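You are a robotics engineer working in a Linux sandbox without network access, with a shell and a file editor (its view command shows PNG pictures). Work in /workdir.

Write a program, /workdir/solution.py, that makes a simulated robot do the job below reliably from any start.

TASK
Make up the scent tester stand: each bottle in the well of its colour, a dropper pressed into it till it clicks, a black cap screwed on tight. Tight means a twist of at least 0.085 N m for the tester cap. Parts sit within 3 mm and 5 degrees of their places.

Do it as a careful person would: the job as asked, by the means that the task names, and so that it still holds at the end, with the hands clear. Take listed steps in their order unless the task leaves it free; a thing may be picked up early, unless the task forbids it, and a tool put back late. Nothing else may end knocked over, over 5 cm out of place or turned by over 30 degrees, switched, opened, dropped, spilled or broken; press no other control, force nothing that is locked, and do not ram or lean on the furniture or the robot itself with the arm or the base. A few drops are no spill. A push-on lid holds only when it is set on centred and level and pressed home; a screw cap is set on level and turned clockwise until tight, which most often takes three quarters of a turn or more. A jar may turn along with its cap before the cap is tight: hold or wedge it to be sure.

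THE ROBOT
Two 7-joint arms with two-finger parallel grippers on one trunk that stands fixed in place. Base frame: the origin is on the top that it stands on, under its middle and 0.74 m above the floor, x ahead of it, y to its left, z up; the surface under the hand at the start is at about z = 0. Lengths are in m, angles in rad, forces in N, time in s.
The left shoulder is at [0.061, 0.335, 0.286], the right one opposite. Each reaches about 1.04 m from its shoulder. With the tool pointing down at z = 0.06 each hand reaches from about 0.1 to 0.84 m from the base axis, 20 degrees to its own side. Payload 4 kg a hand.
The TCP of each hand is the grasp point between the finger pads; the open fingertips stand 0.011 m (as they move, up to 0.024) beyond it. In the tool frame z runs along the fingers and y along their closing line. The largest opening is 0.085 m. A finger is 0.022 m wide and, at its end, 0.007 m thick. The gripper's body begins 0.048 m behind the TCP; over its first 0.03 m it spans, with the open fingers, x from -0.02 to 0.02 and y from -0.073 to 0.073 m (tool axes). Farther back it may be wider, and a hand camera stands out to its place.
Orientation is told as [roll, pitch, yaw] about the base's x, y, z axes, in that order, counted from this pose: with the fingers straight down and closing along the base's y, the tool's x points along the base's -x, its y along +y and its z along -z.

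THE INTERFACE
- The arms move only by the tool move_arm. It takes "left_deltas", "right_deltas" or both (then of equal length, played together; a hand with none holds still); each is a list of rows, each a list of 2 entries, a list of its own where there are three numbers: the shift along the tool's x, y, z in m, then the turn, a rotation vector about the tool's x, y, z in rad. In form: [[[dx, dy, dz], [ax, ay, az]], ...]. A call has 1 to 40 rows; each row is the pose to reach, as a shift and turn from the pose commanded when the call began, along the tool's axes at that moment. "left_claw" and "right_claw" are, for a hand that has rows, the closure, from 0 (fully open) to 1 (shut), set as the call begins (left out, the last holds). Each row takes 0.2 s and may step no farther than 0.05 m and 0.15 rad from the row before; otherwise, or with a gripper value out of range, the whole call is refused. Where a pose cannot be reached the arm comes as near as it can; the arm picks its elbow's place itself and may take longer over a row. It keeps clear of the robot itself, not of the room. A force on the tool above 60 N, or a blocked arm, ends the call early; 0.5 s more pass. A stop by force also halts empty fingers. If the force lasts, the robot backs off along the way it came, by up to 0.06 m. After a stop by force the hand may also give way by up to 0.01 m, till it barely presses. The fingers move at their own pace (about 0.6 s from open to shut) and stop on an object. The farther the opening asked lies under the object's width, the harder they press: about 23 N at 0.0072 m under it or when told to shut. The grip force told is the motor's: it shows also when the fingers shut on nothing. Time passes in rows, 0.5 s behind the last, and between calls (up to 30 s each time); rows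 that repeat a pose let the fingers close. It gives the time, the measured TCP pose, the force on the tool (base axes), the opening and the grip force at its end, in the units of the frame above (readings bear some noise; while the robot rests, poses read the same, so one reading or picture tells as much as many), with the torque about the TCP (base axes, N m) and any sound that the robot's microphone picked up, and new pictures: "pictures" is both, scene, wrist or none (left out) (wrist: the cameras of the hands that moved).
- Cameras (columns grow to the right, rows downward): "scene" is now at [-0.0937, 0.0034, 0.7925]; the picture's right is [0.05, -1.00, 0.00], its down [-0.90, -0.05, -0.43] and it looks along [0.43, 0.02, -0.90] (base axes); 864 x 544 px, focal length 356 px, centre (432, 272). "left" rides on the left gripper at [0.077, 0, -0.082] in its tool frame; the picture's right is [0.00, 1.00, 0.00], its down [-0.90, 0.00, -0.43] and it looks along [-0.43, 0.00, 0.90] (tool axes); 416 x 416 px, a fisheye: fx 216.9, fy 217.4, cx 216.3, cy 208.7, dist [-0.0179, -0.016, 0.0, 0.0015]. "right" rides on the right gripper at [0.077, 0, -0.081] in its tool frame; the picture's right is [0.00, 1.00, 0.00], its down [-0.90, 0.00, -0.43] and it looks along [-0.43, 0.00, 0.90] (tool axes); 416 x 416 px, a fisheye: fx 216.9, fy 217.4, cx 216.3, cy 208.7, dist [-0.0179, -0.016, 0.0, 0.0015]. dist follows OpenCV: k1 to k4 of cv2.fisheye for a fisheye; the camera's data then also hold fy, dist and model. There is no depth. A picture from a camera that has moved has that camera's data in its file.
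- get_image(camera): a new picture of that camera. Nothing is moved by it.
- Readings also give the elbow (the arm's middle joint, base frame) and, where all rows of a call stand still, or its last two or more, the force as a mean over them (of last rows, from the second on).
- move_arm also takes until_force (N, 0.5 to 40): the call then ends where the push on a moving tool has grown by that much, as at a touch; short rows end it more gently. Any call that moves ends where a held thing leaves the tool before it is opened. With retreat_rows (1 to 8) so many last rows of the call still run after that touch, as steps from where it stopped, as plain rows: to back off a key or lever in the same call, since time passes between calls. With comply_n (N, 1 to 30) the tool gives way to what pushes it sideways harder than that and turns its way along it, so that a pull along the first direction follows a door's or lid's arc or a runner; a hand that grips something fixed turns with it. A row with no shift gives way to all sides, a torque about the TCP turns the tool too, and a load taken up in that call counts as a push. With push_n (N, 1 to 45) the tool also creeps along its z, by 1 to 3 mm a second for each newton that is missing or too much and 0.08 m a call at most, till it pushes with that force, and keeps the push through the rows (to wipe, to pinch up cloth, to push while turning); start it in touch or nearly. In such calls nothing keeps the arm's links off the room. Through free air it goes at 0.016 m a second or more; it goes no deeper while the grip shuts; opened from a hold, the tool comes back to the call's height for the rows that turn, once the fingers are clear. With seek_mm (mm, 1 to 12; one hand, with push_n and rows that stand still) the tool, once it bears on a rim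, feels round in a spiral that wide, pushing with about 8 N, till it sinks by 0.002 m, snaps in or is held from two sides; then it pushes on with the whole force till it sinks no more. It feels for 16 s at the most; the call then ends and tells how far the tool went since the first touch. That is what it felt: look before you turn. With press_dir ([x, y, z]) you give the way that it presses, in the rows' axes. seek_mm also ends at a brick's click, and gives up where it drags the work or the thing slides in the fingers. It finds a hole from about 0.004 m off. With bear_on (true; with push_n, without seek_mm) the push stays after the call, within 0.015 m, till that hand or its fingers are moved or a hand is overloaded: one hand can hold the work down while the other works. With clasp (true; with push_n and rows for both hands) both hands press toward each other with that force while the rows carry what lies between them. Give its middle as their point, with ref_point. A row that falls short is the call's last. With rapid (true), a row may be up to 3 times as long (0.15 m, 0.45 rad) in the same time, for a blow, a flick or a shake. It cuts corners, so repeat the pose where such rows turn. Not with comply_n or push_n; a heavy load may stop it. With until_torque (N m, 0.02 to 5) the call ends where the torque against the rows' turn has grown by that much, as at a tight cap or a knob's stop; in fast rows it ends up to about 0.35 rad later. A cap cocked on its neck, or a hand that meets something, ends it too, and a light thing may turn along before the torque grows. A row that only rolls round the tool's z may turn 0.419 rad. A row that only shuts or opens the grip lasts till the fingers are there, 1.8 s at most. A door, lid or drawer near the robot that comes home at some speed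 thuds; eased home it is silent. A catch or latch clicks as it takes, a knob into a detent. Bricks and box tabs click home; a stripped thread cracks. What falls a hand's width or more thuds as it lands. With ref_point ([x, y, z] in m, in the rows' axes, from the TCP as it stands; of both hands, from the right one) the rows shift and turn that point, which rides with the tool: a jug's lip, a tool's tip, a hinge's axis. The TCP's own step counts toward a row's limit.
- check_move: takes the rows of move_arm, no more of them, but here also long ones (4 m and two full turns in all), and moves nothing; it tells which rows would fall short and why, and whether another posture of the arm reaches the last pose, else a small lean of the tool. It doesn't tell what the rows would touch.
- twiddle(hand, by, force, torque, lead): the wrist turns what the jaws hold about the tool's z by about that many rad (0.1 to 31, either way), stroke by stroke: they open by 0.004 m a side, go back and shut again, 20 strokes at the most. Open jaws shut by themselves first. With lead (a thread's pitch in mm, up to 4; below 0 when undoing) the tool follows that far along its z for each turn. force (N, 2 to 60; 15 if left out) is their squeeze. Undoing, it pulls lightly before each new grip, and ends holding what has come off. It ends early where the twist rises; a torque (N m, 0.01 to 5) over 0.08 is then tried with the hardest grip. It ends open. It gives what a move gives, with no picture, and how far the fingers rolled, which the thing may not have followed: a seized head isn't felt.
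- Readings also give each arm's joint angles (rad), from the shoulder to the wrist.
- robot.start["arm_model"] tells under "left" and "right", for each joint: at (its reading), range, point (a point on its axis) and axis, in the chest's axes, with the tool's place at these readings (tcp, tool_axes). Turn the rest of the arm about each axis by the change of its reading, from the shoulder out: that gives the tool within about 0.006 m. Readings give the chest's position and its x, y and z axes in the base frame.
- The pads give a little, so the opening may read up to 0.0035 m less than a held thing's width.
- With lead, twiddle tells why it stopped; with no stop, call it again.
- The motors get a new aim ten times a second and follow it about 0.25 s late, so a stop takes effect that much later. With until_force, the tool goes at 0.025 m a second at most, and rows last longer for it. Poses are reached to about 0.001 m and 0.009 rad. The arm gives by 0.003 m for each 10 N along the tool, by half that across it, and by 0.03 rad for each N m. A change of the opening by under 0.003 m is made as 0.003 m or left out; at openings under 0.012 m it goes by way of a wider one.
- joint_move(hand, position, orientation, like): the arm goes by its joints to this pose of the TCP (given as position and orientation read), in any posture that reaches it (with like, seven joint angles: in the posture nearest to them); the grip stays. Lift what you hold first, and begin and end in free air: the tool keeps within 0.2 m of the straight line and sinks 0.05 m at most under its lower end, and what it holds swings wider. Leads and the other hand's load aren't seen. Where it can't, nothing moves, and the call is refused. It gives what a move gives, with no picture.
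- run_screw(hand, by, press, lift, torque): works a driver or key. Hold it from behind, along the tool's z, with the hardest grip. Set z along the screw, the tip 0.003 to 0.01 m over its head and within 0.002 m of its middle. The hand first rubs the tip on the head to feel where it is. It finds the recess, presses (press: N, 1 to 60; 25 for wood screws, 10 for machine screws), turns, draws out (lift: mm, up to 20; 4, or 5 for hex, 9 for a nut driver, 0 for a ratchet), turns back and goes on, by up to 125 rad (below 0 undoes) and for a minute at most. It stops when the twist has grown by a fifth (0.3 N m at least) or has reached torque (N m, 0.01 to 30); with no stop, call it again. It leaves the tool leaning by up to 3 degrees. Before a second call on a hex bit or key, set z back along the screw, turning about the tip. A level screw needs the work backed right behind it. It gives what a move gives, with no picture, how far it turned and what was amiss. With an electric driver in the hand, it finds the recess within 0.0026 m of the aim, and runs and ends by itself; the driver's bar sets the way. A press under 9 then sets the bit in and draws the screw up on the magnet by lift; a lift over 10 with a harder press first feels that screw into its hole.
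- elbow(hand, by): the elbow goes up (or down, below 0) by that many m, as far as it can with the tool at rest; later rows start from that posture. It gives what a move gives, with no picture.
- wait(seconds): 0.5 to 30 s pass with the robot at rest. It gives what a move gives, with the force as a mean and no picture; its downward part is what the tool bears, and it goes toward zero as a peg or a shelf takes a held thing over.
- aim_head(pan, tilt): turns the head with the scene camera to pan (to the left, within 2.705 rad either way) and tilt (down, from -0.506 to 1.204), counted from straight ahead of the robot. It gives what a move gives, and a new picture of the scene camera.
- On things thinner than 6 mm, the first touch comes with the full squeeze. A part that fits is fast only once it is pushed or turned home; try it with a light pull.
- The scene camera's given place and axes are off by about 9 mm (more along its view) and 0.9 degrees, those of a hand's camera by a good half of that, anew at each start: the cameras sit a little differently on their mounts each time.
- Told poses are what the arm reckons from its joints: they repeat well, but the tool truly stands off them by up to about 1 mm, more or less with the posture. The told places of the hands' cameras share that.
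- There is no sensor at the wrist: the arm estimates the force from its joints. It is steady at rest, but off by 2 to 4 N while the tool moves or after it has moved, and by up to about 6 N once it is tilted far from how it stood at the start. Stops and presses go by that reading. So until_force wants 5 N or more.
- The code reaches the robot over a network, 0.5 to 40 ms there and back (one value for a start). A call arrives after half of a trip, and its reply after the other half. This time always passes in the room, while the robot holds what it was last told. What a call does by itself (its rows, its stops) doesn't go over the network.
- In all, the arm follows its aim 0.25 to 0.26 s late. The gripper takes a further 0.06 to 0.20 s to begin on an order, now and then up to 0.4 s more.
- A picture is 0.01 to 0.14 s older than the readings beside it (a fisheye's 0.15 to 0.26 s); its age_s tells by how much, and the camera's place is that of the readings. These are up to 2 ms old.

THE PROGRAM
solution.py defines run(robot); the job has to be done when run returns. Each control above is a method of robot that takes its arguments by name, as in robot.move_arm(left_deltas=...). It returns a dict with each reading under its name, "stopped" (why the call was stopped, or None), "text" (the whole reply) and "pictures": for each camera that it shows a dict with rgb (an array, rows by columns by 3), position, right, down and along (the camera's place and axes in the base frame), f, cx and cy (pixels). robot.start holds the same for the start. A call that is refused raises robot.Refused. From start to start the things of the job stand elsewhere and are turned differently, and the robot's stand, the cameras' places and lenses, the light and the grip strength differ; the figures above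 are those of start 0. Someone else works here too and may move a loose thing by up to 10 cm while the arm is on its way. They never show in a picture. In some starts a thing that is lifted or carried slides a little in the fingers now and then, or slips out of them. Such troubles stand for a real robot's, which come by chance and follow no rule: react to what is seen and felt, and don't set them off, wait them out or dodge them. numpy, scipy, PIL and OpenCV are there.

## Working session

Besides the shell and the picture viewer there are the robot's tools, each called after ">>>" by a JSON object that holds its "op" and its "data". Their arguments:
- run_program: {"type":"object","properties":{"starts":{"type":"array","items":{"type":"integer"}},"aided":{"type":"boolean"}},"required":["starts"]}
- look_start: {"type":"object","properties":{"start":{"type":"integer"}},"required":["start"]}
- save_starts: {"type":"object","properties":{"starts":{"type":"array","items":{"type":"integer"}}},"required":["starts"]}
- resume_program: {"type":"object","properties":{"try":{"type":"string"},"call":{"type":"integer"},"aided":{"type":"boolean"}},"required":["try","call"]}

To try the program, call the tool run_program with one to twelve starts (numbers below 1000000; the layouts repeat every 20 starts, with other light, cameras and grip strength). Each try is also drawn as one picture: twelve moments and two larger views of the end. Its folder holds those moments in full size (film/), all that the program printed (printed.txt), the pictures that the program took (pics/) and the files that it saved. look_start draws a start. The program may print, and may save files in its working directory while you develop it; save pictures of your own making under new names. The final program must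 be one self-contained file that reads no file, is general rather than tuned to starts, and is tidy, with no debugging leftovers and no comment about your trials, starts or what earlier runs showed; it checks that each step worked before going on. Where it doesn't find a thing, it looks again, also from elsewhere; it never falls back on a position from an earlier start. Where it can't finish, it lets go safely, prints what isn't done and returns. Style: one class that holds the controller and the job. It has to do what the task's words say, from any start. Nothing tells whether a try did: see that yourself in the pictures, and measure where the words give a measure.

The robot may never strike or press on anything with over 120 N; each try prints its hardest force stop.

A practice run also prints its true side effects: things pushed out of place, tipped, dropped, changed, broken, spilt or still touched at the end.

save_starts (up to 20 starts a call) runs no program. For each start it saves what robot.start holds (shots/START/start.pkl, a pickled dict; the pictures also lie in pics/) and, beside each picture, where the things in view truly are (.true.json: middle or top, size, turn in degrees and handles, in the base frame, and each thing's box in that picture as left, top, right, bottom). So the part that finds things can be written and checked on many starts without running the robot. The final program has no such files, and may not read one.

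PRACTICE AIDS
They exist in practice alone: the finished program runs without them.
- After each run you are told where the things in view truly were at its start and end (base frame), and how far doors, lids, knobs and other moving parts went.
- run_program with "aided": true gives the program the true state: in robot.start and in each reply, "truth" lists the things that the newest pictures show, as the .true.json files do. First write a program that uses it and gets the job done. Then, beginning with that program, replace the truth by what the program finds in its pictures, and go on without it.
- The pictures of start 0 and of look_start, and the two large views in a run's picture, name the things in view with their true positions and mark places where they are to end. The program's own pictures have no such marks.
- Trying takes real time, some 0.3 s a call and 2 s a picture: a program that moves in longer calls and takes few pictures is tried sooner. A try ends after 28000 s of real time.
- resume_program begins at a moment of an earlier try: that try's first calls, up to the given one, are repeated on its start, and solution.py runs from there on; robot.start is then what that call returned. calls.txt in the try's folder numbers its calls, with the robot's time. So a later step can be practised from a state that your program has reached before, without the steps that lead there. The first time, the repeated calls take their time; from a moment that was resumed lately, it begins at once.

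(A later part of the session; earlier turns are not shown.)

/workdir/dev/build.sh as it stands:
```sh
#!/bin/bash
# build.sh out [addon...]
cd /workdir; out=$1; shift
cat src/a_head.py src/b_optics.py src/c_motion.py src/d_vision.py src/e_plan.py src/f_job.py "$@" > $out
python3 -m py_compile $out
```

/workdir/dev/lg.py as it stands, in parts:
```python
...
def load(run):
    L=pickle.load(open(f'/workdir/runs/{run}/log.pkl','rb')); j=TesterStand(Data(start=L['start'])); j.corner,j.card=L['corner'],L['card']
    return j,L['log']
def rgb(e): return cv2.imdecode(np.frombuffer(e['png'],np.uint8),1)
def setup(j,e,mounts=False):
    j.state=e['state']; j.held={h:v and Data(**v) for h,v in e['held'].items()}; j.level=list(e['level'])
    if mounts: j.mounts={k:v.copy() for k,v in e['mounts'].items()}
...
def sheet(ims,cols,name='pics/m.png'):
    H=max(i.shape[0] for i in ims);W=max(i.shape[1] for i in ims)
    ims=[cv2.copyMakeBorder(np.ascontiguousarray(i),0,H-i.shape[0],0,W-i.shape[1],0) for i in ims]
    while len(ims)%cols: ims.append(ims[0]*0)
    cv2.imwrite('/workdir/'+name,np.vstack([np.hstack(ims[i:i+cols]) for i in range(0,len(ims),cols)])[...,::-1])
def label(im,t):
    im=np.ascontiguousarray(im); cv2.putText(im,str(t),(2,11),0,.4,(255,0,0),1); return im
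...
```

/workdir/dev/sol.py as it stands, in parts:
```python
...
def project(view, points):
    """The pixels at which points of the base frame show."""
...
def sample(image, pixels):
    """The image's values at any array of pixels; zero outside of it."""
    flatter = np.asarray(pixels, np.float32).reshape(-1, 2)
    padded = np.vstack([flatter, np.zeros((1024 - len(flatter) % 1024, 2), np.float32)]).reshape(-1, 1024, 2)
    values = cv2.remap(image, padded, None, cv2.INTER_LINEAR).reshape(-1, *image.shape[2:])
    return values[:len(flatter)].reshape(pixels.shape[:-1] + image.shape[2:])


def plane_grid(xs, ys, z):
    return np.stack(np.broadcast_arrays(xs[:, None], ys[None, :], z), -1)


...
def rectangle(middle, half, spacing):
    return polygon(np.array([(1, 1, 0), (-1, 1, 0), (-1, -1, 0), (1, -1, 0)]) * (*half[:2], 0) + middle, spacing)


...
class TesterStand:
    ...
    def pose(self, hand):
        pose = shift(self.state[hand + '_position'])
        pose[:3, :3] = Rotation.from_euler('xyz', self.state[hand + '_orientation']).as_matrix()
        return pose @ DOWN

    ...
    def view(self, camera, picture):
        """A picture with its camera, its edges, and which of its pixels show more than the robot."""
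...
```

```bash
cd /workdir; cat dev/lg.py dev/t_prep3.py dev/t_v.py dev/tr.sh; ls -la /tmp/grips.pkl; ls runs | head -80
```

```text
import sys,pickle,glob; sys.path.insert(0,'/workdir/dev')
from sol import *
def load(run):
    L=pickle.load(open(f'/workdir/runs/{run}/log.pkl','rb')); j=TesterStand(Data(start=L['start'])); j.corner,j.card=L['corner'],L['card']
    return j,L['log']
def rgb(e): return cv2.imdecode(np.frombuffer(e['png'],np.uint8),1)
def setup(j,e,mounts=False):
    j.state=e['state']; j.held={h:v and Data(**v) for h,v in e['held'].items()}; j.level=list(e['level'])
    if mounts: j.mounts={k:v.copy() for k,v in e['mounts'].items()}
def view(j,e,mounts=False):
    setup(j,e,mounts); v=j.view(e['camera'],dict(e['picture'],rgb=rgb(e))); v.rgb=rgb(e); v.truth=e['truth']; return v
def sheet(ims,cols,name='pics/m.png'):
    H=max(i.shape[0] for i in ims);W=max(i.shape[1] for i in ims)
    ims=[cv2.copyMakeBorder(np.ascontiguousarray(i),0,H-i.shape[0],0,W-i.shape[1],0) for i in ims]
    while len(ims)%cols: ims.append(ims[0]*0)
    cv2.imwrite('/workdir/'+name,np.vstack([np.hstack(ims[i:i+cols]) for i in range(0,len(ims),cols)])[...,::-1])
def label(im,t):
    im=np.ascontiguousarray(im); cv2.putText(im,str(t),(2,11),0,.4,(255,0,0),1); return im
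if __name__=='__main__':
    j,L=load(sys.argv[1]); sheet([label(rgb(L[int(i)]),f"{i} {L[int(i)]['tag']}") for i in sys.argv[2:]],4)
def loaded(run):
    j,L=load(run); vars(j).update(pickle.load(open(f'/workdir/runs/{run}/cal.pkl','rb'))); return j,L
NAMES = ['jasmine', 'orange', 'apple', 'peony', 'sandalwood']
def kind_of(n): return 'cap' if 'cap' in n else 'dropper' if 'insert' in n else 'bottle' if n.split()[0] in NAMES else None
def restore(j,e):
    """state of the job as it was at a logged look (new logs)"""
    setup(j,e,True); j.stand,j.board,j.tags,j.card=e['stand'],e['board'],e['tags'],e['card']; j.things=[Data(**t) for t in e['things']]
    return j.shade(view(j,e,True))
# collects every grip's views: /tmp/grips.pkl
from lg import *
import glob
out=[]
for run in sorted(glob.glob('/workdir/runs/01[245]_start*')):
    run=run.split('/')[-1]
    j,L=load(run); seq=None
    for i,e in enumerate(L):
        hs=[h for h in HANDS if e['held'][h]]
        if e['tag']=='pick': seq=dict(run=run,kind=e['held'][hs[0]]['kind'],views=[],corner=j.corner,start=j.robot.start); out.append(seq)
        if not hs: seq=None
        if seq is not None and hs and e['tag'] in ('pick','hand_over','line_up'):
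            setup(j,e,True); h=hs[0]; P=j.pose(h)@j.held[h].offset
            ts=[t for t in e['truth'] if kind_of(t['name'])==seq['kind'] and norm(t['centre']-P[:3,3])<.02]
            t=min(ts,key=lambda t:norm(t['centre']-P[:3,3]),default=None)
            seq['views'].append(dict(e,index=i,hand=h,true=t and np.array(t['centre']),tilt=t and t['tilt'],local=t and moved(inv(j.pose(h)),t['centre']),
                                     stand_true=next((u for u in e['truth'] if 'stand' in u['name']),None)))
pickle.dump(out,open('/tmp/grips.pkl','wb'))
print(len(out))
for s in out:
    V=[v for v in s['views'] if v['true'] is not None]
    for a,b in zip(V,V[1:]):
        if a['hand']==b['hand'] and norm(a['local']-b['local'])>.003 and not (a['tag']==b['tag']=='line_up' and b['state']['t']-a['state']['t']>5):
            print(s['run'],s['kind'],a['tag'],a['index'],b['tag'],b['index'],((b['local']-a['local'])*1000).round(1),a['tilt'],b['tilt'])
from lg import *
# t_v.py run idx... : crops round the held thing with believed (red) and true (green) outline
j,L=load(sys.argv[1]); ims=[]
for i in map(int,sys.argv[2:]):
    e=L[i]; v=restore(j,e)
    hand=next(h for h in HANDS if j.held[h] is not None); held=j.held[hand]; pose=j.pose(hand)@held.offset
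    t=min([t for t in e['truth'] if kind_of(t['name'])==held.kind],key=lambda t:norm(t['centre']-pose[:3,3]),default=None)
    px=project(v,pose[:3,3]); r=50; s=4
    crop=cv2.resize(cv2.getRectSubPix(rgb(e),(2*r,2*r),tuple(px.round()-.5)),None,fx=s,fy=s,interpolation=cv2.INTER_CUBIC); o=px.round()-r
    plain=crop.copy()
    true=pose.copy()
    if t: true[:3,3]=t['centre']
    for P,c in ((pose,(255,0,0)),(true,(0,255,0))):
        for q in drawn(v,P,outline(held.kind,v,P))[0][::2]: cv2.circle(crop,tuple(np.int32((q-o+.5)*s)),1,c,-1)
    print(i,e['camera'],e['tag'],'agree',np.round(agreement(v,pose,outline(held.kind,v,pose)),2),np.round(agreement(v,true,outline(held.kind,v,true)),2),t and t['tilt'])
    ims.append(np.vstack([label(plain,i),crop]))
sheet(ims,4)
#!/bin/bash
# tr.sh run from to [width]
awk -v a=$2 -v b=$3 '$1>=a && $1<=b' /workdir/runs/$1/trace.txt | grep -v "swing<\|PLAN" | sed -E 's/ q \[[^]]*\]//; s/<advance|<insert|<lower<lower//g; s/the commanded pose.*//; s/stopped in row/row/; s/the force on the tool changed by as much as was asked/force/; s/ +/ /g' | cut -c1-${4:-200}
-rw-r--r-- 1 agent agent 638794163 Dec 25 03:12 /tmp/grips.pkl
002_start1
003_start0
004_start0
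005_start0
005_start17
005_start8
006_start0
007_start0
008_start0
009_start0
010_start0
011_start0
011_start1
011_start15
011_start19
012_start2
012_start3
012_start4
012_start5
012_start6
012_start7
012_start8
012_start9
013_start6
014_start0
014_start1
014_start10
014_start11
014_start12
014_start13
014_start14
014_start15
014_start16
014_start17
014_start18
014_start19
015_start102
015_start103
015_start104
015_start105
015_start106
015_start107
015_start108
015_start109
```

```bash
cd /workdir; grep -n "SETBACK\|DROP\|SEATED\|SPOIL" runs/015_start106/trace.txt | cut -c1-220; echo; grep -n "SETBACK\|DROP\|SEATED\|SPOIL" runs/015_start108/trace.txt | cut -c1-260
```

```text
60:  141.9 SEATED bottle 1
88:  174.5 SEATED bottle 4
106:  199.4 DROP bottle [475.2, 193.5, 104.4]
109:  201.4 SETBACK RuntimeError('the bottle slipped out of the right hand') ['advance', 'pick', 'set_opening', 'command', 'command']
141:  249.2 SEATED bottle 3
169:  280.8 SEATED bottle 0
199:  317.9 SEATED bottle 2
246:  391.1 SEATED dropper 2
264:  416.9 DROP dropper [329.2, -169.0, 97.0]
267:  418.9 SETBACK RuntimeError('the dropper slipped out of the left hand') ['advance', 'pick', 'set_opening', 'command', 'command']
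319:  493.7 SEATED dropper 4
358:  551.1 SPOIL dropper [-0.5, 2.4, 0.0]
409:  600.8 SETBACK RuntimeError('the dropper does not go into its place') ['advance', 'insert', 'insert', 'lower', 'lower']
433:  626.4 SEATED dropper 3
457:  661.4 DROP dropper [295.9, -170.7, 111.6]
460:  663.2 SETBACK RuntimeError('the dropper slipped out of the left hand') ['advance', 'pick', 'set_opening', 'command', 'command']
507:  729.4 SEATED dropper 0
551:  791.2 SEATED dropper 1
624:  983.8 SEATED cap 2
682: 1121.1 SEATED cap 1
700: 1140.2 DROP cap [254.1, -557.3, 138.1]
703: 1142.2 SETBACK RuntimeError('the cap slipped out of the right hand') ['advance', 'pick', 'set_opening', 'command', 'command']
746: 1207.0 SPOIL cap [-1.6, 2.9, 0.0]
769: 1287.3 SEATED cap 3
849: 1453.1 SEATED cap 0
889: 1539.7 SETBACK RuntimeError('no cap was found') ['advance', 'close_in', 'next_plan', 'candidates']
924: 1610.2 SETBACK RuntimeError('no cap was found') ['advance', 'close_in', 'next_plan', 'candidates']
956: 1679.2 SETBACK RuntimeError('no cap was found') ['advance', 'close_in', 'next_plan', 'candidates']
988: 1748.7 SETBACK RuntimeError('no cap was found') ['advance', 'close_in', 'next_plan', 'candidates']
1022: 1830.1 SETBACK RuntimeError('no cap was found') ['advance', 'close_in', 'next_plan', 'candidates']
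1055: 1913.6 SETBACK RuntimeError('no cap was found') ['advance', 'close_in', 'next_plan', 'candidates']
1091: 1995.0 SETBACK RuntimeError('no cap was found') ['advance', 'close_in', 'next_plan', 'candidates']
1122: 2074.3 SETBACK RuntimeError('no cap was found') ['advance', 'close_in', 'next_plan', 'candidates']
1157: 2154.1 SETBACK RuntimeError('no cap was found') ['advance', 'close_in', 'next_plan', 'candidates']
1192: 2235.0 SETBACK RuntimeError('no cap was found') ['advance', 'close_in', 'next_plan', 'candidates']
1223: 2311.7 SETBACK RuntimeError('no cap was found') ['advance', 'close_in', 'next_plan', 'candidates']
1253: 2376.9 SETBACK RuntimeError('no cap was found') ['advance', 'close_in', 'next_plan', 'candidates']
1287: 2453.1 SETBACK RuntimeError('no cap was found') ['advance', 'close_in', 'next_plan', 'candidates']
1324: 2533.8 SETBACK RuntimeError('no cap was found') ['advance', 'close_in', 'next_plan', 'candidates']

61:  147.8 SEATED bottle 3
89:  181.2 SEATED bottle 4
108:  209.1 DROP bottle [220.1, 287.1, 89.1]
111:  211.1 SETBACK RuntimeError('the bottle slipped out of the right hand') ['advance', 'pick', 'set_opening', 'command', 'command']
143:  250.4 SEATED bottle 1
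172:  285.2 SEATED bottle 2
200:  318.8 SEATED bottle 0
247:  386.8 SETBACK RuntimeError('the dropper slipped out of the left hand') ['advance', 'insert', 'insert', 'click_in', 'click_in', 'set_opening', 'command', 'command']
267:  409.5 DROP dropper [511.7, -260.8, 135.1]
270:  411.3 SETBACK RuntimeError('the dropper slipped out of the right hand') ['advance', 'pick', 'set_opening', 'command', 'command']
320:  481.6 SETBACK RuntimeError('the dropper slipped out of the left hand') ['advance', 'insert', 'insert', 'click_in', 'set_opening', 'command', 'command']
360:  537.2 SPOIL dropper [1.6, 1.9, 0.0]
371:  547.5 SEATED dropper 2
389:  571.7 DROP dropper [403.8, 137.4, 127.0]
392:  573.5 SETBACK RuntimeError('the dropper slipped out of the left hand') ['advance', 'pick', 'set_opening', 'command', 'command']
444:  652.0 SETBACK RuntimeError('the dropper slipped out of the left hand') ['advance', 'insert', 'insert', 'click_in', 'click_in', 'set_opening', 'command', 'command']
495:  728.0 SEATED dropper 0
538:  785.3 SEATED dropper 1
614:  895.3 SETBACK RuntimeError('the dropper slipped out of the left hand') ['advance', 'insert', 'insert', 'click_in', 'click_in', 'set_opening', 'command', 'command']
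689:  991.7 SEATED dropper 3
702: 1012.2 SETBACK Refused('it found no way there; nothing moved') ['advance', 'close_in', 'next_plan', 'candidates', 'survey', 'look_over', 'look_at', 'attempt', 'travel', 'park', 'swing', 'command', 'command', 'call', '_answer']
737: 1094.6 SETBACK RuntimeError('no dropper was found') ['advance', 'close_in', 'next_plan', 'candidates']
768: 1162.4 SETBACK RuntimeError('no dropper was found') ['advance', 'close_in', 'next_plan', 'candidates']
801: 1231.1 SETBACK RuntimeError('no dropper was found') ['advance', 'close_in', 'next_plan', 'candidates']
844: 1327.2 SETBACK RuntimeError('the left hand fell short: stopped in row 4 (left hand): the force on the tool passed its limit at 60 N (the readings are from after the  ['advance', 'close_in', 'go_on', 'reach']
854: 1344.0 SETBACK RuntimeError('the left hand fell short: stopped in row 4 (left hand): the force on the tool passed its limit at 60 N (the readings are from after the  ['advance', 'close_in', 'go_on', 'reach']
860: 1352.4 SETBACK RuntimeError('the left hand fell short: stopped in row 6 (left hand): the force on the tool passed its limit at 60 N (the readings are from after the  ['advance', 'close_in', 'go_on', 'reach']
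881: 1402.5 SETBACK RuntimeError('the left hand fell short: None') ['advance', 'close_in', 'go_on', 'reach']
894: 1437.8 SETBACK RuntimeError('the left arm was stopped on its way: stopped (left hand): the force on the tool passed its limit at 60 N (the readings are from after th ['advance', 'close_in', 'attempt', 'travel', 'swing']
897: 1440.9 SETBACK RuntimeError('the left arm was stopped on its way: stopped (left hand): the force on the tool passed its limit at 60 N (the readings are from after th ['advance', 'close_in', 'attempt', 'travel', 'swing']
968: 1627.4 SEATED cap 3
1025: 1757.8 SEATED cap 0
1053: 1796.0 DROP cap [366.7, -193.8, 94.8]
1056: 1798.0 SETBACK RuntimeError('the cap slipped out of the right hand') ['advance', 'pick', 'set_opening', 'command', 'command']
1097: 1853.5 SPOIL cap [-3.2, 0.9, 0.0]
1118: 1930.4 SEATED cap 2
1176: 2067.3 SEATED cap 1
```

```bash
cd /workdir; sed -n 801,905p runs/015_start108/trace.txt | sed -E 's/the commanded pose.*//' | cut -c1-290
```

```text
 1231.1 SETBACK RuntimeError('no dropper was found') ['advance', 'close_in', 'next_plan', 'candidates']
 1235.2    swing<travel<attempt r dt 4.1 [0.2221, -0.0234, 0.1799] w 0.0851 F [-0.5, 0.3, 0.0] q [1.08, 0.26, -0.0, 2.02, 0.0, 0.87, 1.53] dq 0.00  
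 1236.2 LOOK 186 right look_at
 1238.1    swing<travel<attempt r dt 1.9 [0.3197, -0.0328, 0.18] w 0.0851 F [-2.2, -0.4, 2.6] q [0.87, 0.35, 0.02, 1.87, -0.01, 0.92, 1.78] dq 0.02  
 1239.1 LOOK 187 right look_at
 1244.6    swing<travel<attempt l dt 5.5 [0.1561, 0.1323, 0.1803] w 0.0851 F [1.1, -0.6, -1.0] q [0.94, -0.02, -0.18, 2.35, 0.0, 0.81, 2.55] dq 0.17  
 1245.6 LOOK 188 left look_at
 1250.4    swing<park<travel l dt 4.8 [0.3809, 0.4284, 0.5708] w 0.0851 F [0.5, 0.1, -2.2] q [-0.3, -0.25, 0.0, 1.35, -0.0, 1.5, 2.56] dq 0.01  
 1252.8    swing<travel<attempt r dt 2.4 [0.3195, 0.1876, 0.1792] w 0.0851 F [-0.6, -0.4, 1.0] q [1.09, 0.74, -0.03, 1.18, 0.02, 1.23, 1.51] dq 0.03  
 1253.8 LOOK 189 right look_at
 1258.4    swing<travel<attempt r dt 4.6 [0.1717, -0.1405, 0.1801] w 0.0851 F [-1.0, 0.4, 0.7] q [0.96, -0.02, -0.08, 2.35, 0.0, 0.81, 2.62] dq 0.08  
 1259.4 LOOK 190 right look_at
 1262.4    swing<travel<attempt r dt 3.0 [0.3197, -0.2526, 0.1798] w 0.0851 F [-3.1, -0.6, 1.7] q [0.35, 0.1, 0.07, 2.23, -0.01, 0.82, 2.34] dq 0.07  
 1263.4 LOOK 191 right look_at
 1266.8    swing<travel<attempt r dt 3.4 [0.4951, -0.0469, 0.1794] w 0.0851 F [-1.8, 0.9, -0.1] q [0.58, 0.6, 0.02, 1.44, -0.01, 1.1, 1.53] dq 0.02  
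 1267.8 LOOK 192 right look_at
 1270.6    swing<travel<attempt l dt 2.8 [0.4945, 0.2417, 0.1799] w 0.0851 F [2.4, 0.5, 0.5] q [0.18, 0.45, -0.03, 1.71, 0.02, 0.98, 1.88] dq 0.03  
 1271.6 LOOK 193 left look_at
 1273.8    swing<travel<attempt r dt 2.2 [0.4941, -0.2676, 0.1798] w 0.0851 F [0.7, 2.3, -0.4] q [0.14, 0.44, 0.0, 1.73, -0.0, 0.97, 1.96] dq 0.01  
 1274.8 LOOK 194 right look_at
 1279.7    swing<travel<attempt l dt 4.9 [0.084, 0.549, 0.1803] w 0.0851 F [2.1, 0.4, -0.4] q [-1.12, -0.03, 0.34, 2.36, 0.02, 0.81, 2.49] dq 0.35  
 1280.7 LOOK 195 left look_at
 1283.5    swing<travel<attempt l dt 2.8 [0.305, 0.4623, 0.1801] w 0.0851 F [1.4, -0.3, -1.3] q [-0.5, 0.12, -0.0, 2.2, 0.0, 0.83, 2.59] dq 0.01  
 1284.5 LOOK 196 left look_at
 1286.9    swing<travel<attempt l dt 2.4 [0.4951, 0.462, 0.1794] w 0.0851 F [1.1, 1.6, 0.7] q [-0.33, 0.48, -0.05, 1.67, 0.03, 1.0, 2.37] dq 0.05  
 1288.0 LOOK 197 left look_at
 1292.2    swing<travel<attempt l dt 4.2 [0.0596, 0.6678, 0.1801] w 0.0851 F [3.6, 0.0, -0.7] q [-1.56, 0.24, 0.02, 2.05, -0.01, 0.86, 2.11] dq 0.02  
 1293.2 LOOK 198 left look_at
 1296.5    swing<travel<attempt l dt 3.3 [0.2507, 0.6677, 0.18] w 0.0851 F [1.1, 1.1, -2.3] q [-1.08, 0.34, -0.02, 1.9, 0.01, 0.91, 1.58] dq 0.02  
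 1297.5 LOOK 199 left look_at
 1297.5 PLAN dropper [0.221, 0.731, 0.008] left well None cost 7.08 lean 15 open 0.046 pass False off [0.0023, -0.0, 0.0204]
 1302.5    swing<travel<attempt l dt 5.0 [0.2174, 0.7207, 0.1749] w 0.0851 F [-6.0, -16.2, -7.3] q [-1.68, 0.37, -0.72, 2.04, 0.62, 0.65, 2.19] dq 0.06  
 1303.6    set_opening<close_in<advance l dt 1.1 [0.2175, 0.7209, 0.1752] w 0.0465 F [-5.6, -15.0, -7.0] q [-1.68, 0.37, -0.72, 2.05, 0.62, 0.65, 2.2]   
 1304.6 LOOK 200 left close_in
 1304.6 PLAN dropper [0.221, 0.73, 0.008] left well None cost 8.40 lean 42 open 0.045 pass False off [0.006, 0.0, 0.0209]
 1312.3    swing<travel<attempt l dt 7.7 [0.2349, 0.7038, 0.1646] w 0.0451 F [1.8, -28.7, -15.6] q [-0.69, 0.64, -0.01, 1.73, 0.67, 1.25, 0.74] dq 0.06  
 1313.3 LOOK 201 left close_in
 1313.3 PLAN dropper [0.234, 0.733, 0.008] left well None cost 7.43 lean 15 open 0.034 pass False off [0.0023, -0.0, 0.0204]
 1321.2    swing<travel<attempt l dt 7.9 [0.2326, 0.72, 0.1713] w 0.0465 F [-1.0, -18.5, -10.8] q [-1.02, 0.32, 0.0, 2.02, 0.32, 0.62, 2.2] dq 0.06  
 1322.1    set_opening<close_in<advance l dt 0.9 [0.2329, 0.7203, 0.1714] w 0.0343 F [-0.6, -18.7, -10.8] q [-1.02, 0.31, 0.0, 2.02, 0.32, 0.61, 2.19]   
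 1323.1 LOOK 202 left close_in
 1323.1 PLAN dropper [0.234, 0.732, 0.008] left well None cost 6.98 lean 15 open 0.034 pass False off [0.0023, 0.0, 0.0204]
 1327.2    glide<reach<go_on l dt 4.1 [0.2415, 0.7255, 0.1578] w 0.0343 F [0.9, -1.6, -0.5] q [-0.98, 0.32, 0.05, 2.1, 0.38, 0.44, 2.12]   ['stops so far: 1, the hardest at 60 N', 'stopped in row 4 (left hand): the force on the tool passed its limit at 60 N (the readings are from after the
 1327.2 SETBACK RuntimeError('the left hand fell short: stopped in row 4 (left hand): the force on the tool passed its limit at 60 N (the readings are from after the  ['advance', 'close_in', 'go_on', 'reach']
 1327.2 PLAN dropper [0.234, 0.732, 0.008] left well None cost 7.43 lean 30 open 0.034 pass False off [0.0045, 0.0, 0.0211]
 1330.4    swing<travel<attempt l dt 3.2 [0.2354, 0.7259, 0.1795] w 0.0343 F [-2.1, -5.0, -5.5] q [-0.88, 0.28, 0.01, 2.17, 0.87, 0.5, 1.56] dq 0.02  ['stops so far: 1, the hardest at 60 N']
 1331.4 LOOK 203 left close_in
 1331.4 PLAN dropper [0.242, 0.732, 0.008] left well None cost 6.85 lean 15 open 0.046 pass False off [0.0023, 0.0, 0.0204]
 1337.2    swing<travel<attempt l dt 5.8 [0.2391, 0.7201, 0.1728] w 0.0343 F [-3.4, -18.0, -10.8] q [-1.62, 0.38, -0.69, 2.03, 0.61, 0.64, 2.26] dq 0.07  ['stops so far: 1, the hardest at 60 N']
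 1339.0    set_opening<close_in<advance l dt 1.8 [0.2389, 0.7203, 0.1729] w 0.0465 F [-1.0, -0.5, 0.2] q [-1.61, 0.38, -0.69, 2.03, 0.61, 0.63, 2.26]   ['stops so far: 1, the hardest at 60 N']
 1340.0 LOOK 204 left close_in
 1340.0 PLAN dropper [0.254, 0.73, 0.008] left well None cost 6.57 lean 15 open 0.046 pass False off [0.0023, -0.0, 0.0204]
 1344.0    glide<reach<go_on l dt 4.0 [0.2568, 0.7248, 0.1625] w 0.0465 F [-0.7, -0.8, -1.7] q [-1.46, 0.39, -0.58, 2.05, 0.7, 0.57, 2.0]   ['stops so far: 2, the hardest at 60 N', 'stopped in row 4 (left hand): the force on the tool passed its limit at 60 N (the readings are from after th
 1344.0 SETBACK RuntimeError('the left hand fell short: stopped in row 4 (left hand): the force on the tool passed its limit at 60 N (the readings are from after the  ['advance', 'close_in', 'go_on', 'reach']
 1344.0 PLAN dropper [0.254, 0.73, 0.008] left well None cost 7.01 lean 30 open 0.046 pass False off [0.0045, 0.0, 0.0211]
 1347.0    swing<travel<attempt l dt 3.0 [0.2539, 0.7232, 0.1804] w 0.0465 F [-2.8, -0.3, -2.3] q [-0.95, 0.25, -0.03, 2.2, 0.9, 0.38, 1.74] dq 0.03  ['stops so far: 2, the hardest at 60 N']
 1348.0 LOOK 205 left close_in
 1348.0 PLAN dropper [0.251, 0.732, 0.008] left well None cost 7.04 lean 15 open 0.046 pass False off [0.0023, 0.0, 0.0204]
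 1352.4    glide<reach<go_on l dt 4.4 [0.2518, 0.7232, 0.1573] w 0.0465 F [-1.2, -0.2, 0.5] q [-1.32, 0.35, -0.36, 2.08, 0.55, 0.49, 2.31]   ['stops so far: 3, the hardest at 60 N', 'stopped in row 6 (left hand): the force on the tool passed its limit at 60 N (the readings are from after t
 1352.4 SETBACK RuntimeError('the left hand fell short: stopped in row 6 (left hand): the force on the tool passed its limit at 60 N (the readings are from after the  ['advance', 'close_in', 'go_on', 'reach']
 1352.4 PLAN dropper [0.251, 0.732, 0.008] left well None cost 7.54 lean 30 open 0.046 pass False off [0.0045, 0.0, 0.0211]
 1356.0    swing<travel<attempt l dt 3.6 [0.2492, 0.7247, 0.1793] w 0.0465 F [-3.0, -3.3, -5.3] q [-1.64, 0.34, -0.8, 2.22, 1.23, 0.49, 1.62] dq 0.05  ['stops so far: 3, the hardest at 60 N']
 1357.0 LOOK 206 left close_in
 1357.0 PLAN dropper [0.249, 0.732, 0.008] left well None cost 7.64 lean 30 open 0.046 pass False off [0.0045, 0.0, 0.0211]
 1361.4    glide<reach<go_on l dt 4.4 [0.249, 0.7261, 0.0618] w 0.0469 F [-0.8, -4.1, 0.9] q [-1.52, 0.72, -0.71, 2.35, 2.09, 0.68, 0.82]   ['stops so far: 3, the hardest at 60 N']
 1362.4 LOOK 207 left close_in
 1362.4 PLAN dropper [0.239, 0.73, 0.008] left well 4 cost 1.87 lean 11 open 0.028 pass True off [0.0184, 0.0, 0.022]
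 1367.4    glide<rise<travel l dt 5.0 [0.2475, 0.7246, 0.177] w 0.0458 F [0.6, -7.0, -6.2] q [-1.71, 0.36, -0.88, 2.23, 1.26, 0.5, 1.62]   ['stops so far: 3, the hardest at 60 N']
 1373.6    swing<travel<attempt l dt 6.2 [0.2432, 0.5888, 0.1662] w 0.0465 F [0.6, 0.1, -0.1] q [-1.06, 0.24, -0.36, 2.15, 0.41, 0.81, -0.29] dq 0.03  ['stops so far: 3, the hardest at 60 N']
 1378.6    swing<travel<attempt l dt 5.0 [0.2676, 0.7027, 0.1741] w 0.0455 F [16.4, -32.6, -8.5] q [-0.97, 0.3, 0.03, 2.01, 0.16, 0.62, -1.87] dq 0.12  ['stops so far: 3, the hardest at 60 N']
 1379.7    set_opening<close_in<advance l dt 1.1 [0.2684, 0.7041, 0.1794] w 0.0276 F [16.0, -34.1, -1.4] q [-0.97, 0.29, 0.03, 2.01, 0.15, 0.61, -1.87]   ['stops so far: 3, the hardest at 60 N']
 1380.7 LOOK 208 left close_in
 1380.7 PLAN dropper [0.252, 0.735, 0.008] left well None cost 7.45 lean 30 open 0.046 pass False off [0.0045, -0.0, 0.0211]
 1387.6    swing<travel<attempt l dt 6.9 [0.3279, 0.6572, 0.1592] w 0.0276 F [0.1, 1.0, -0.9] q [-1.0, 0.3, -0.23, 2.14, 0.44, 0.43, -0.41] dq 0.01  ['stops so far: 3, the hardest at 60 N']
 1391.5    swing<travel<attempt l dt 3.9 [0.2885, 0.697, 0.1682] w 0.0276 F [-1.0, 0.1, -1.5] q [-0.96, 0.28, -0.11, 2.17, 0.64, 0.39, 0.7] dq 0.02  ['stops so far: 3, the hardest at 60 N']
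 1395.3    swing<travel<attempt l dt 3.8 [0.2516, 0.7278, 0.1795] w 0.0276 F [1.1, -3.2, -4.6] q [-0.97, 0.26, -0.04, 2.2, 0.88, 0.37, 1.78] dq 0.04  ['stops so far: 3, the hardest at 60 N']
 1396.4    set_opening<close_in<advance l dt 1.1 [0.2521, 0.7282, 0.1799] w 0.0455 F [1.4, -2.5, -3.4] q [-0.96, 0.26, -0.03, 2.2, 0.9, 0.36, 1.77]   ['stops so far: 3, the hardest at 60 N']
 1397.4 LOOK 209 left close_in
 1397.4 PLAN dropper [0.248, 0.732, 0.008] left well None cost 6.69 lean 15 open 0.046 pass False off [0.0023, -0.0, 0.0204]
 1402.5    glide<reach<go_on l dt 5.1 [0.2493, 0.7237, 0.0712] w 0.0455 F [-0.3, -22.0, 14.6] q [-1.06, 0.53, -0.03, 2.17, 0.75, 0.2, 2.03]   ['stops so far: 3, the hardest at 60 N']
 1402.5 SETBACK RuntimeError('the left hand fell short: None') ['advance', 'close_in', 'go_on', 'reach']
 1403.8    glide<rise<recover l dt 1.3 [0.2477, 0.721, 0.1593] w 0.0455 F [-0.3, -26.4, -17.6] q [-1.36, 0.36, -0.41, 2.04, 0.51, 0.56, 2.31]   ['stops so far: 3, the hardest at 60 N']
 1403.8 PLAN dropper [0.127, 0.732, 0.008] left well None cost 6.68 lean 15 open 0.046 pass False off [0.0023, 0.0, 0.0204]
 1406.6    swing<travel<attempt l dt 2.8 [0.1334, 0.7229, 0.1796] w 0.0455 F [11.7, -16.5, -0.8] q [-1.27, 0.22, 0.02, 2.14, 0.26, 0.52, 2.56] dq 0.08  ['stops so far: 3, the hardest at 60 N']
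 1407.6 LOOK 210 left close_in
 1407.6 PLAN dropper [0.127, 0.732, 0.008] left well None cost 8.53 lean 42 open 0.045 pass False off [0.006, -0.0, 0.0209]
 1416.4    swing<travel<attempt l dt 8.8 [0.1203, 0.6654, 0.1432] w 0.0455 F [0.7, -2.6, -0.3] q [-1.57, 0.3, 0.06, 2.17, -0.42, 0.69, 0.9] dq 0.05  ['stops so far: 3, the hardest at 60 N']
 1421.9    swing<travel<attempt l dt 5.5 [0.1344, 0.7074, 0.1822] w 0.0409 F [20.5, -42.4, 9.4] q [-1.92, 0.35, 0.03, 2.26, -1.12, 0.85, -0.7] dq 0.10  ['stops so far: 3, the hardest at 60 N']
 1427.4    set_opening<close_in<advance l dt 5.5 [0.1343, 0.7074, 0.1822] w 0.0409 F [20.6, -42.6, 9.7] q [-1.92, 0.35, 0.03, 2.26, -1.12, 0.85, -0.7]   ['stops so far: 3, the hardest at 60 N']
 1428.4 LOOK 211 left close_in
 1428.4 PLAN dropper [0.141, 0.733, 0.008] left well None cost 8.33 lean 42 open 0.045 pass False off [0.006, 0.0, 0.0209]
 1436.2    swing<travel<attempt l dt 7.8 [0.0497, 0.6775, 0.2431] w 0.0455 F [1.1, -0.5, -2.3] q [-1.28, 0.15, 0.07, 1.96, 0.33, 1.04, 0.44] dq 0.02  ['stops so far: 3, the hardest at 60 N']
 1437.8    swing<travel<attempt l dt 1.6 [0.0875, 0.6968, 0.2074] w 0.0455 F [0.6, -0.7, 1.6] q [-1.02, 0.31, 0.04, 2.02, 0.65, 1.01, 0.59] dq 0.21  ['stops so far: 4, the hardest at 60 N', 'stopped (left hand): the force on the tool passed its limit at 60 N (the readings are from after th
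 1437.8 SETBACK RuntimeError('the left arm was stopped on its way: stopped (left hand): the force on the tool passed its limit at 60 N (the readings are from after th ['advance', 'close_in', 'attempt', 'travel', 'swing']
 1437.8 PLAN dropper [0.322, 0.729, 0.01] left well None cost 7.92 lean 15 open 0.045 pass False off [0.0023, 0.0, 0.0187]
 1440.9    swing<travel<attempt l dt 3.1 [0.1587, 0.6977, 0.1811] w 0.0455 F [1.3, -0.6, 2.1] q [-0.93, 0.36, 0.04, 1.98, 0.54, 0.92, 0.78] dq 0.45  ['stops so far: 5, the hardest at 60 N', 'stopped (left hand): the force on the tool passed its limit at 60 N (the readings are from after th
 1440.9 SETBACK RuntimeError('the left arm was stopped on its way: stopped (left hand): the force on the tool passed its limit at 60 N (the readings are from after th ['advance', 'close_in', 'attempt', 'travel', 'swing']
 1440.9 PLAN cap [0.45, 0.103, 0.013] left well 3 cost 0.74 lean 0 open 0.043 pass True off [0.014, -0.0, 0.0148]
 1445.7    swing<travel<attempt l dt 4.8 [0.4505, 0.1174, 0.1797] w 0.0455 F [1.6, 2.8, -2.1] q [0.47, 0.45, -0.03, 1.71, 0.02, 0.98, 1.1] dq 0.03  ['stops so far: 5, the hardest at 60 N']
 1446.9    set_opening<close_in<advance l dt 1.2 [0.4506, 0.1174, 0.1797] w 0.0427 F [1.6, 2.7, -1.9] q [0.47, 0.45, -0.03, 1.71, 0.02, 0.98, 1.1]   ['stops so far: 5, the hardest at 60 N']
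 1448.0 LOOK 212 left close_in
 1448.0 PLAN cap [0.45, 0.103, 0.013] left well 3 cost 0.63 lean 0 open 0.043 pass True off [0.014, 0.0, 0.0148]
 1450.6    glide<reach<go_on l dt 2.6 [0.4499, 0.1168, 0.061] w 0.0427 F [0.8, 2.3, 0.6] q [0.47, 0.65, -0.04, 1.84, 0.04, 0.65, 1.09]   ['stops so far: 5, the hardest at 60 N']
 1451.6 LOOK 213 left close_in
 1451.6 PLAN cap [0.45, 0.103, 0.013] left well 3 cost 0.66 lean 0 open 0.043 pass True off [0.014, 0.0, 0.0148]
```

```bash
cd /workdir/dev; OMP_NUM_THREADS=1 python3 - <<'E'
from lg import *
j,L=load('015_start106'); print(j.corner, j.corner[1]-1.22)
n=0; ims=[]
for i,e in enumerate(L):
    if e['state']['t']>1140:
        ts=[t for t in e['truth'] if 'cap' in t['name'] and t['centre'][1]<-.5]
        if ts:
            print(i,e['tag'],e['state']['t'],ts[0]['centre'],ts[0]['tilt'],np.round(e['picture']['position'],2))
            n+=1
            if n>5: break
E
```

```text
(np.float64(0.7700000000000009), np.float64(0.5950000000000012)) -0.6249999999999988
120 look_at 1146.8 [0.218, -0.586, 0.018] 180 [ 0.29 -0.54  0.26]
121 close_in 1157.0 [0.218, -0.586, 0.018] 180 [ 0.31 -0.37  0.26]
122 close_in 1160.0 [0.218, -0.586, 0.018] 180 [ 0.32 -0.37  0.14]
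123 pick 1167.3 [0.218, -0.586, 0.018] 180 [ 0.31 -0.37  0.26]
124 hand_over 1185.1 [0.218, -0.586, 0.018] 180 [ 0.39 -0.05  0.28]
125 hand_over 1186.2 [0.218, -0.586, 0.018] 180 [ 0.47 -0.2   0.28]
```

```bash
cd /workdir/dev; OMP_NUM_THREADS=1 python3 - <<'E'
from lg import *
import os
for run in sorted(glob.glob('/workdir/runs/01[245]_start*'),key=lambda r:(int(r.split('start')[1])%20,r)):
    run=run.split('/')[-1]
    j,L=load(run); st=next(t for e in L for t in e['truth'] if 'stand' in t['name'])
    print(run,np.round(j.corner,3),np.round(L[-1]['card'][:2,3],3),st['centre'],st['yaw'])
j,L=load('015_start108')
print([ (t['name'],t['centre']) for t in L[199]['truth']])
sheet([label(rgb(L[i]),i) for i in (198,199,200,202,207,209,210,211)],4)
E
ls /workdir/runs/015_start108 /workdir/runs/015_start108/pics | head -30
```

```text
014_start0 [0.79 0.8 ] [0.568 0.137] [0.199, 0.154, 0.015] 72.0
014_start1 [0.82 0.57] [ 0.571 -0.035] [0.305, 0.031, 0.015] -64.0
012_start2 [0.81  0.685] [0.565 0.032] [0.26, 0.077, 0.015] 55.0
015_start102 [0.795 0.71 ] [0.566 0.036] [0.26, 0.077, 0.015] 55.0
012_start3 [0.795 0.665] [0.564 0.045] [0.282, 0.054, 0.015] 36.0
015_start103 [0.79 0.67] [0.566 0.04 ] [0.282, 0.054, 0.015] 36.0
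012_start4 [0.78  0.705] [ 0.551 -0.009] [0.439, 0.222, 0.015] -90.0
015_start104 [0.775 0.67 ] [ 0.547 -0.011] [0.439, 0.222, 0.015] -90.0
012_start5 [0.815 0.81 ] [0.533 0.189] [0.303, 0.14, 0.015] -13.0
015_start105 [0.79  0.785] [0.534 0.188] [0.303, 0.14, 0.015] -13.0
012_start6 [0.825 0.595] [ 0.556 -0.067] [0.408, -0.038, 0.015] -85.0
015_start106 [0.77  0.595] [ 0.555 -0.066] [0.408, -0.038, 0.015] -85.0
012_start7 [0.74 0.79] [0.485 0.101] [0.172, 0.15, 0.015] -93.0
015_start107 [0.725 0.805] [0.485 0.094] [0.172, 0.15, 0.015] -93.0
012_start8 [0.775 0.74 ] [0.565 0.091] [0.298, 0.003, 0.015] 179.0
015_start108 [0.795 0.78 ] [0.565 0.089] [0.298, 0.003, 0.015] 179.0
012_start9 [0.775 0.69 ] [ 0.572 -0.003] [0.488, 0.348, 0.015] -92.0
015_start109 [0.795 0.67 ] [ 0.573 -0.011] [0.488, 0.348, 0.015] -92.0
014_start10 [0.69 0.69] [0.467 0.059] [0.303, 0.067, 0.015] 45.0
014_start11 [0.78 0.67] [0.571 0.066] [0.295, 0.133, 0.015] -173.0
014_start12 [0.795 0.685] [0.56  0.147] [0.468, 0.244, 0.015] -99.0
014_start13 [0.78 0.67] [0.562 0.026] [0.278, 0.157, 0.015] 18.0
014_start14 [0.79  0.775] [0.573 0.123] [0.356, 0.207, 0.015] 51.0
014_start15 [0.765 0.695] [0.551 0.058] [0.261, 0.231, 0.015] -178.0
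014_start16 [0.775 0.71 ] [0.557 0.098] [0.29, 0.234, 0.015] -179.0
014_start17 [0.775 0.695] [0.567 0.031] [0.334, 0.055, 0.015] -90.0
014_start18 [0.81  0.605] [ 0.575 -0.03 ] [0.326, 0.018, 0.015] -87.0
014_start19 [0.675 0.71 ] [0.467 0.064] [0.258, -0.045, 0.015] 176.0
[('tester stand', [0.298, 0.003, 0.015]), ('jasmine tester', [0.409, -0.004, 0.049]), ('orange tester', [0.353, -0.004, 0.049]), ('apple tester', [0.298, -0.003, 0.049]), ('peony tester', [0.241, -0.002, 0.049]), ('sandalwood tester', [0.186, 0.0, 0.049]), ('dropper insert', [0.353, -0.004, 0.091]), ('tester cap', [0.362, -0.181, 0.013]), ('dropper insert', [0.409, -0.004, 0.091]), ('tester cap', [0.427, -0.224, 0.013]), ('dropper insert', [0.182, 0.002, 0.092]), ('tester cap', [0.45, 0.103, 0.013]), ('dropper insert', [0.241, -0.002, 0.091]), ('tester cap', [0.183, -0.122, 0.013]), ('dropper insert', [0.298, -0.003, 0.091]), ('tester cap', [0.261, -0.386, 0.013])]
/workdir/runs/015_start108:
calls.txt
film
film.png
log.pkl
pics
printed.txt
solution.py
trace.txt

/workdir/runs/015_start108/pics:
000_left.json
000_left.png
000_right.json
000_right.png
000_scene.json
000_scene.png
001_scene.json
001_scene.png
004_left.json
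004_left.png
008_left.json
008_left.png
012_left.json
012_left.png
015_left.json
015_left.png
019_left.json
019_left.png
025_left.json
```

View /workdir/pics/m.png

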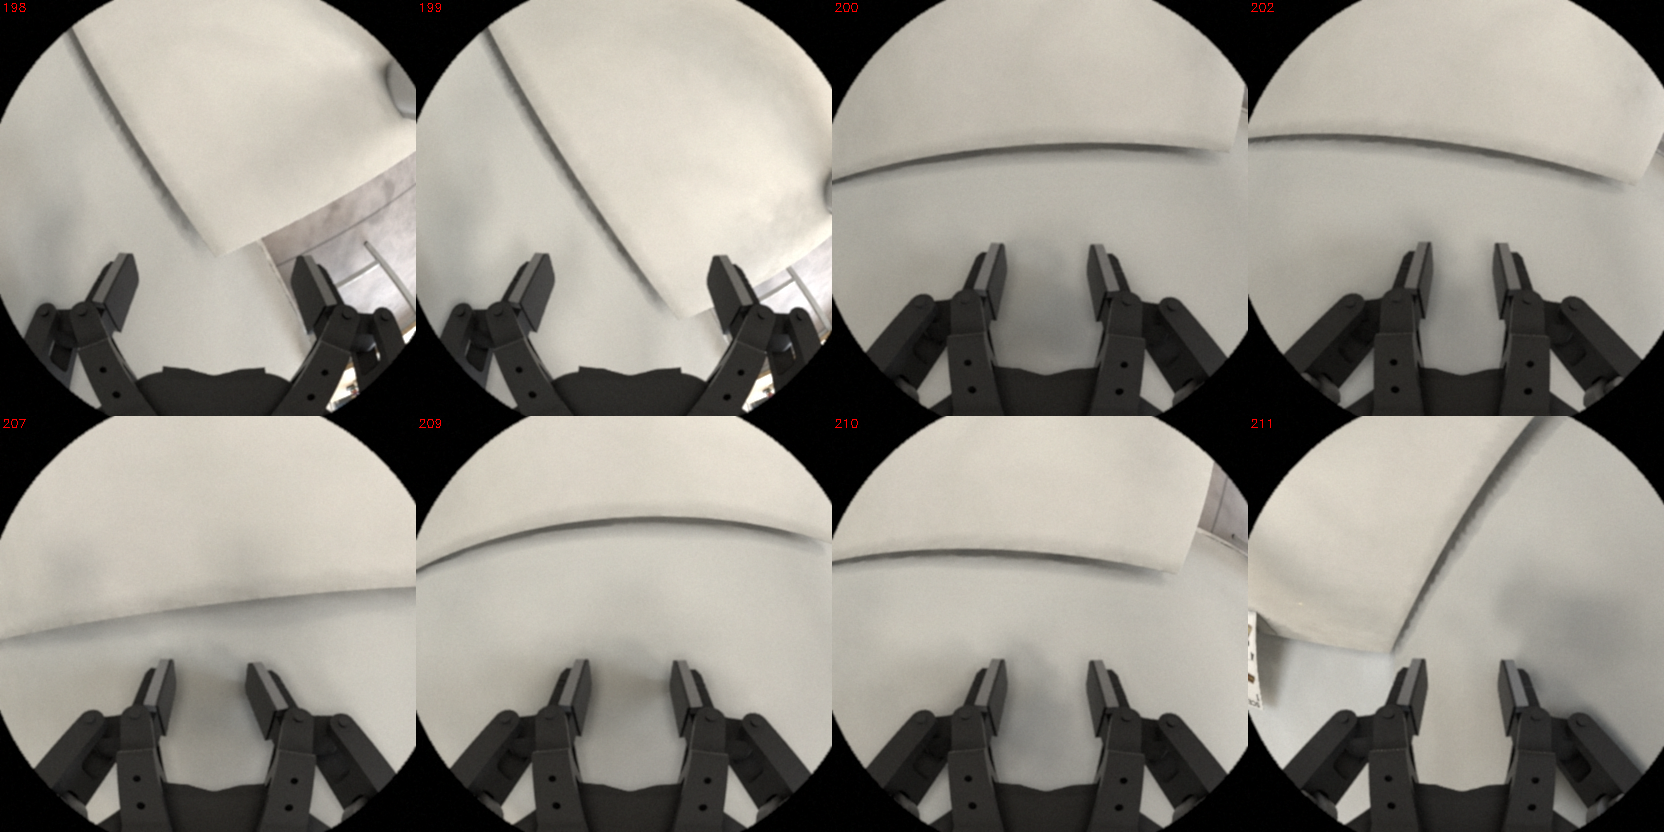

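```bash
cd /workdir; dev/build.sh dev/sol.py; cd dev; cat > t_tab.py <<'E'
from lg import *
runs=[r.split('/')[-1] for r in sorted(glob.glob('/workdir/runs/01[245]_start*'),key=lambda r:(int(r.split('start')[1])%20,r))]
out={}
for run in runs:
    j,L=load(run); n=next(i for i,e in enumerate(L) if e['tag']!='look_at')
    M=L[n]['mounts']; vs=[]
    for e in L[:n]:
        setup(j,e); j.mounts={k:v.copy() for k,v in M.items()}
        v=j.view(e['camera'],dict(e['picture'],rgb=rgb(e))); vs.append(v)
    out[run]=(j.corner,[Data(**{k:x for k,x in vars(v).items() if k in('pose','grey','clear','focal','centre','dist')}) for v in vs])
pickle.dump(out,open('/tmp/tab.pkl','wb'))
E
OMP_NUM_THREADS=1 python3 t_tab.py; cat > t_tab2.py <<'E'
from lg import *
D=pickle.load(open('/tmp/tab.pkl','rb')); ims=[]
step=.005; xs, ys = np.arange(-0.3, 1, step), np.arange(-0.85, 1, step)
for run in sys.argv[1:]:
    corner,vs=D[run]; T=0;W=1e-6
    for v in vs[:6]:
        g=plane_grid(xs,ys,0); px=project(v,g); w=sample(v.clear,px)/norm(g-v.pose[:3,3],axis=2)**6
        T=T+w*np.exp(sample(v.grey,px)); W=W+w
    im=np.uint8(np.dstack([(T/W).clip(0,255)]*3)); 
    c=lambda x,y:(int(round((y+.85)/step)),int(round((x+.3)/step)))
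    cv2.rectangle(im,c(*corner),c(corner[0]-.85,corner[1]-1.22),(255,0,0),1)
    ims.append(label(cv2.resize(im[::-1,::-1],None,fx=1.4,fy=1.4),run))
sheet(ims,3)
E
OMP_NUM_THREADS=1 python3 t_tab2.py 015_start108 012_start8 015_start106 012_start6 014_start0 014_start19 012_start5 014_start1 015_start107
```

```text
(no output)
```

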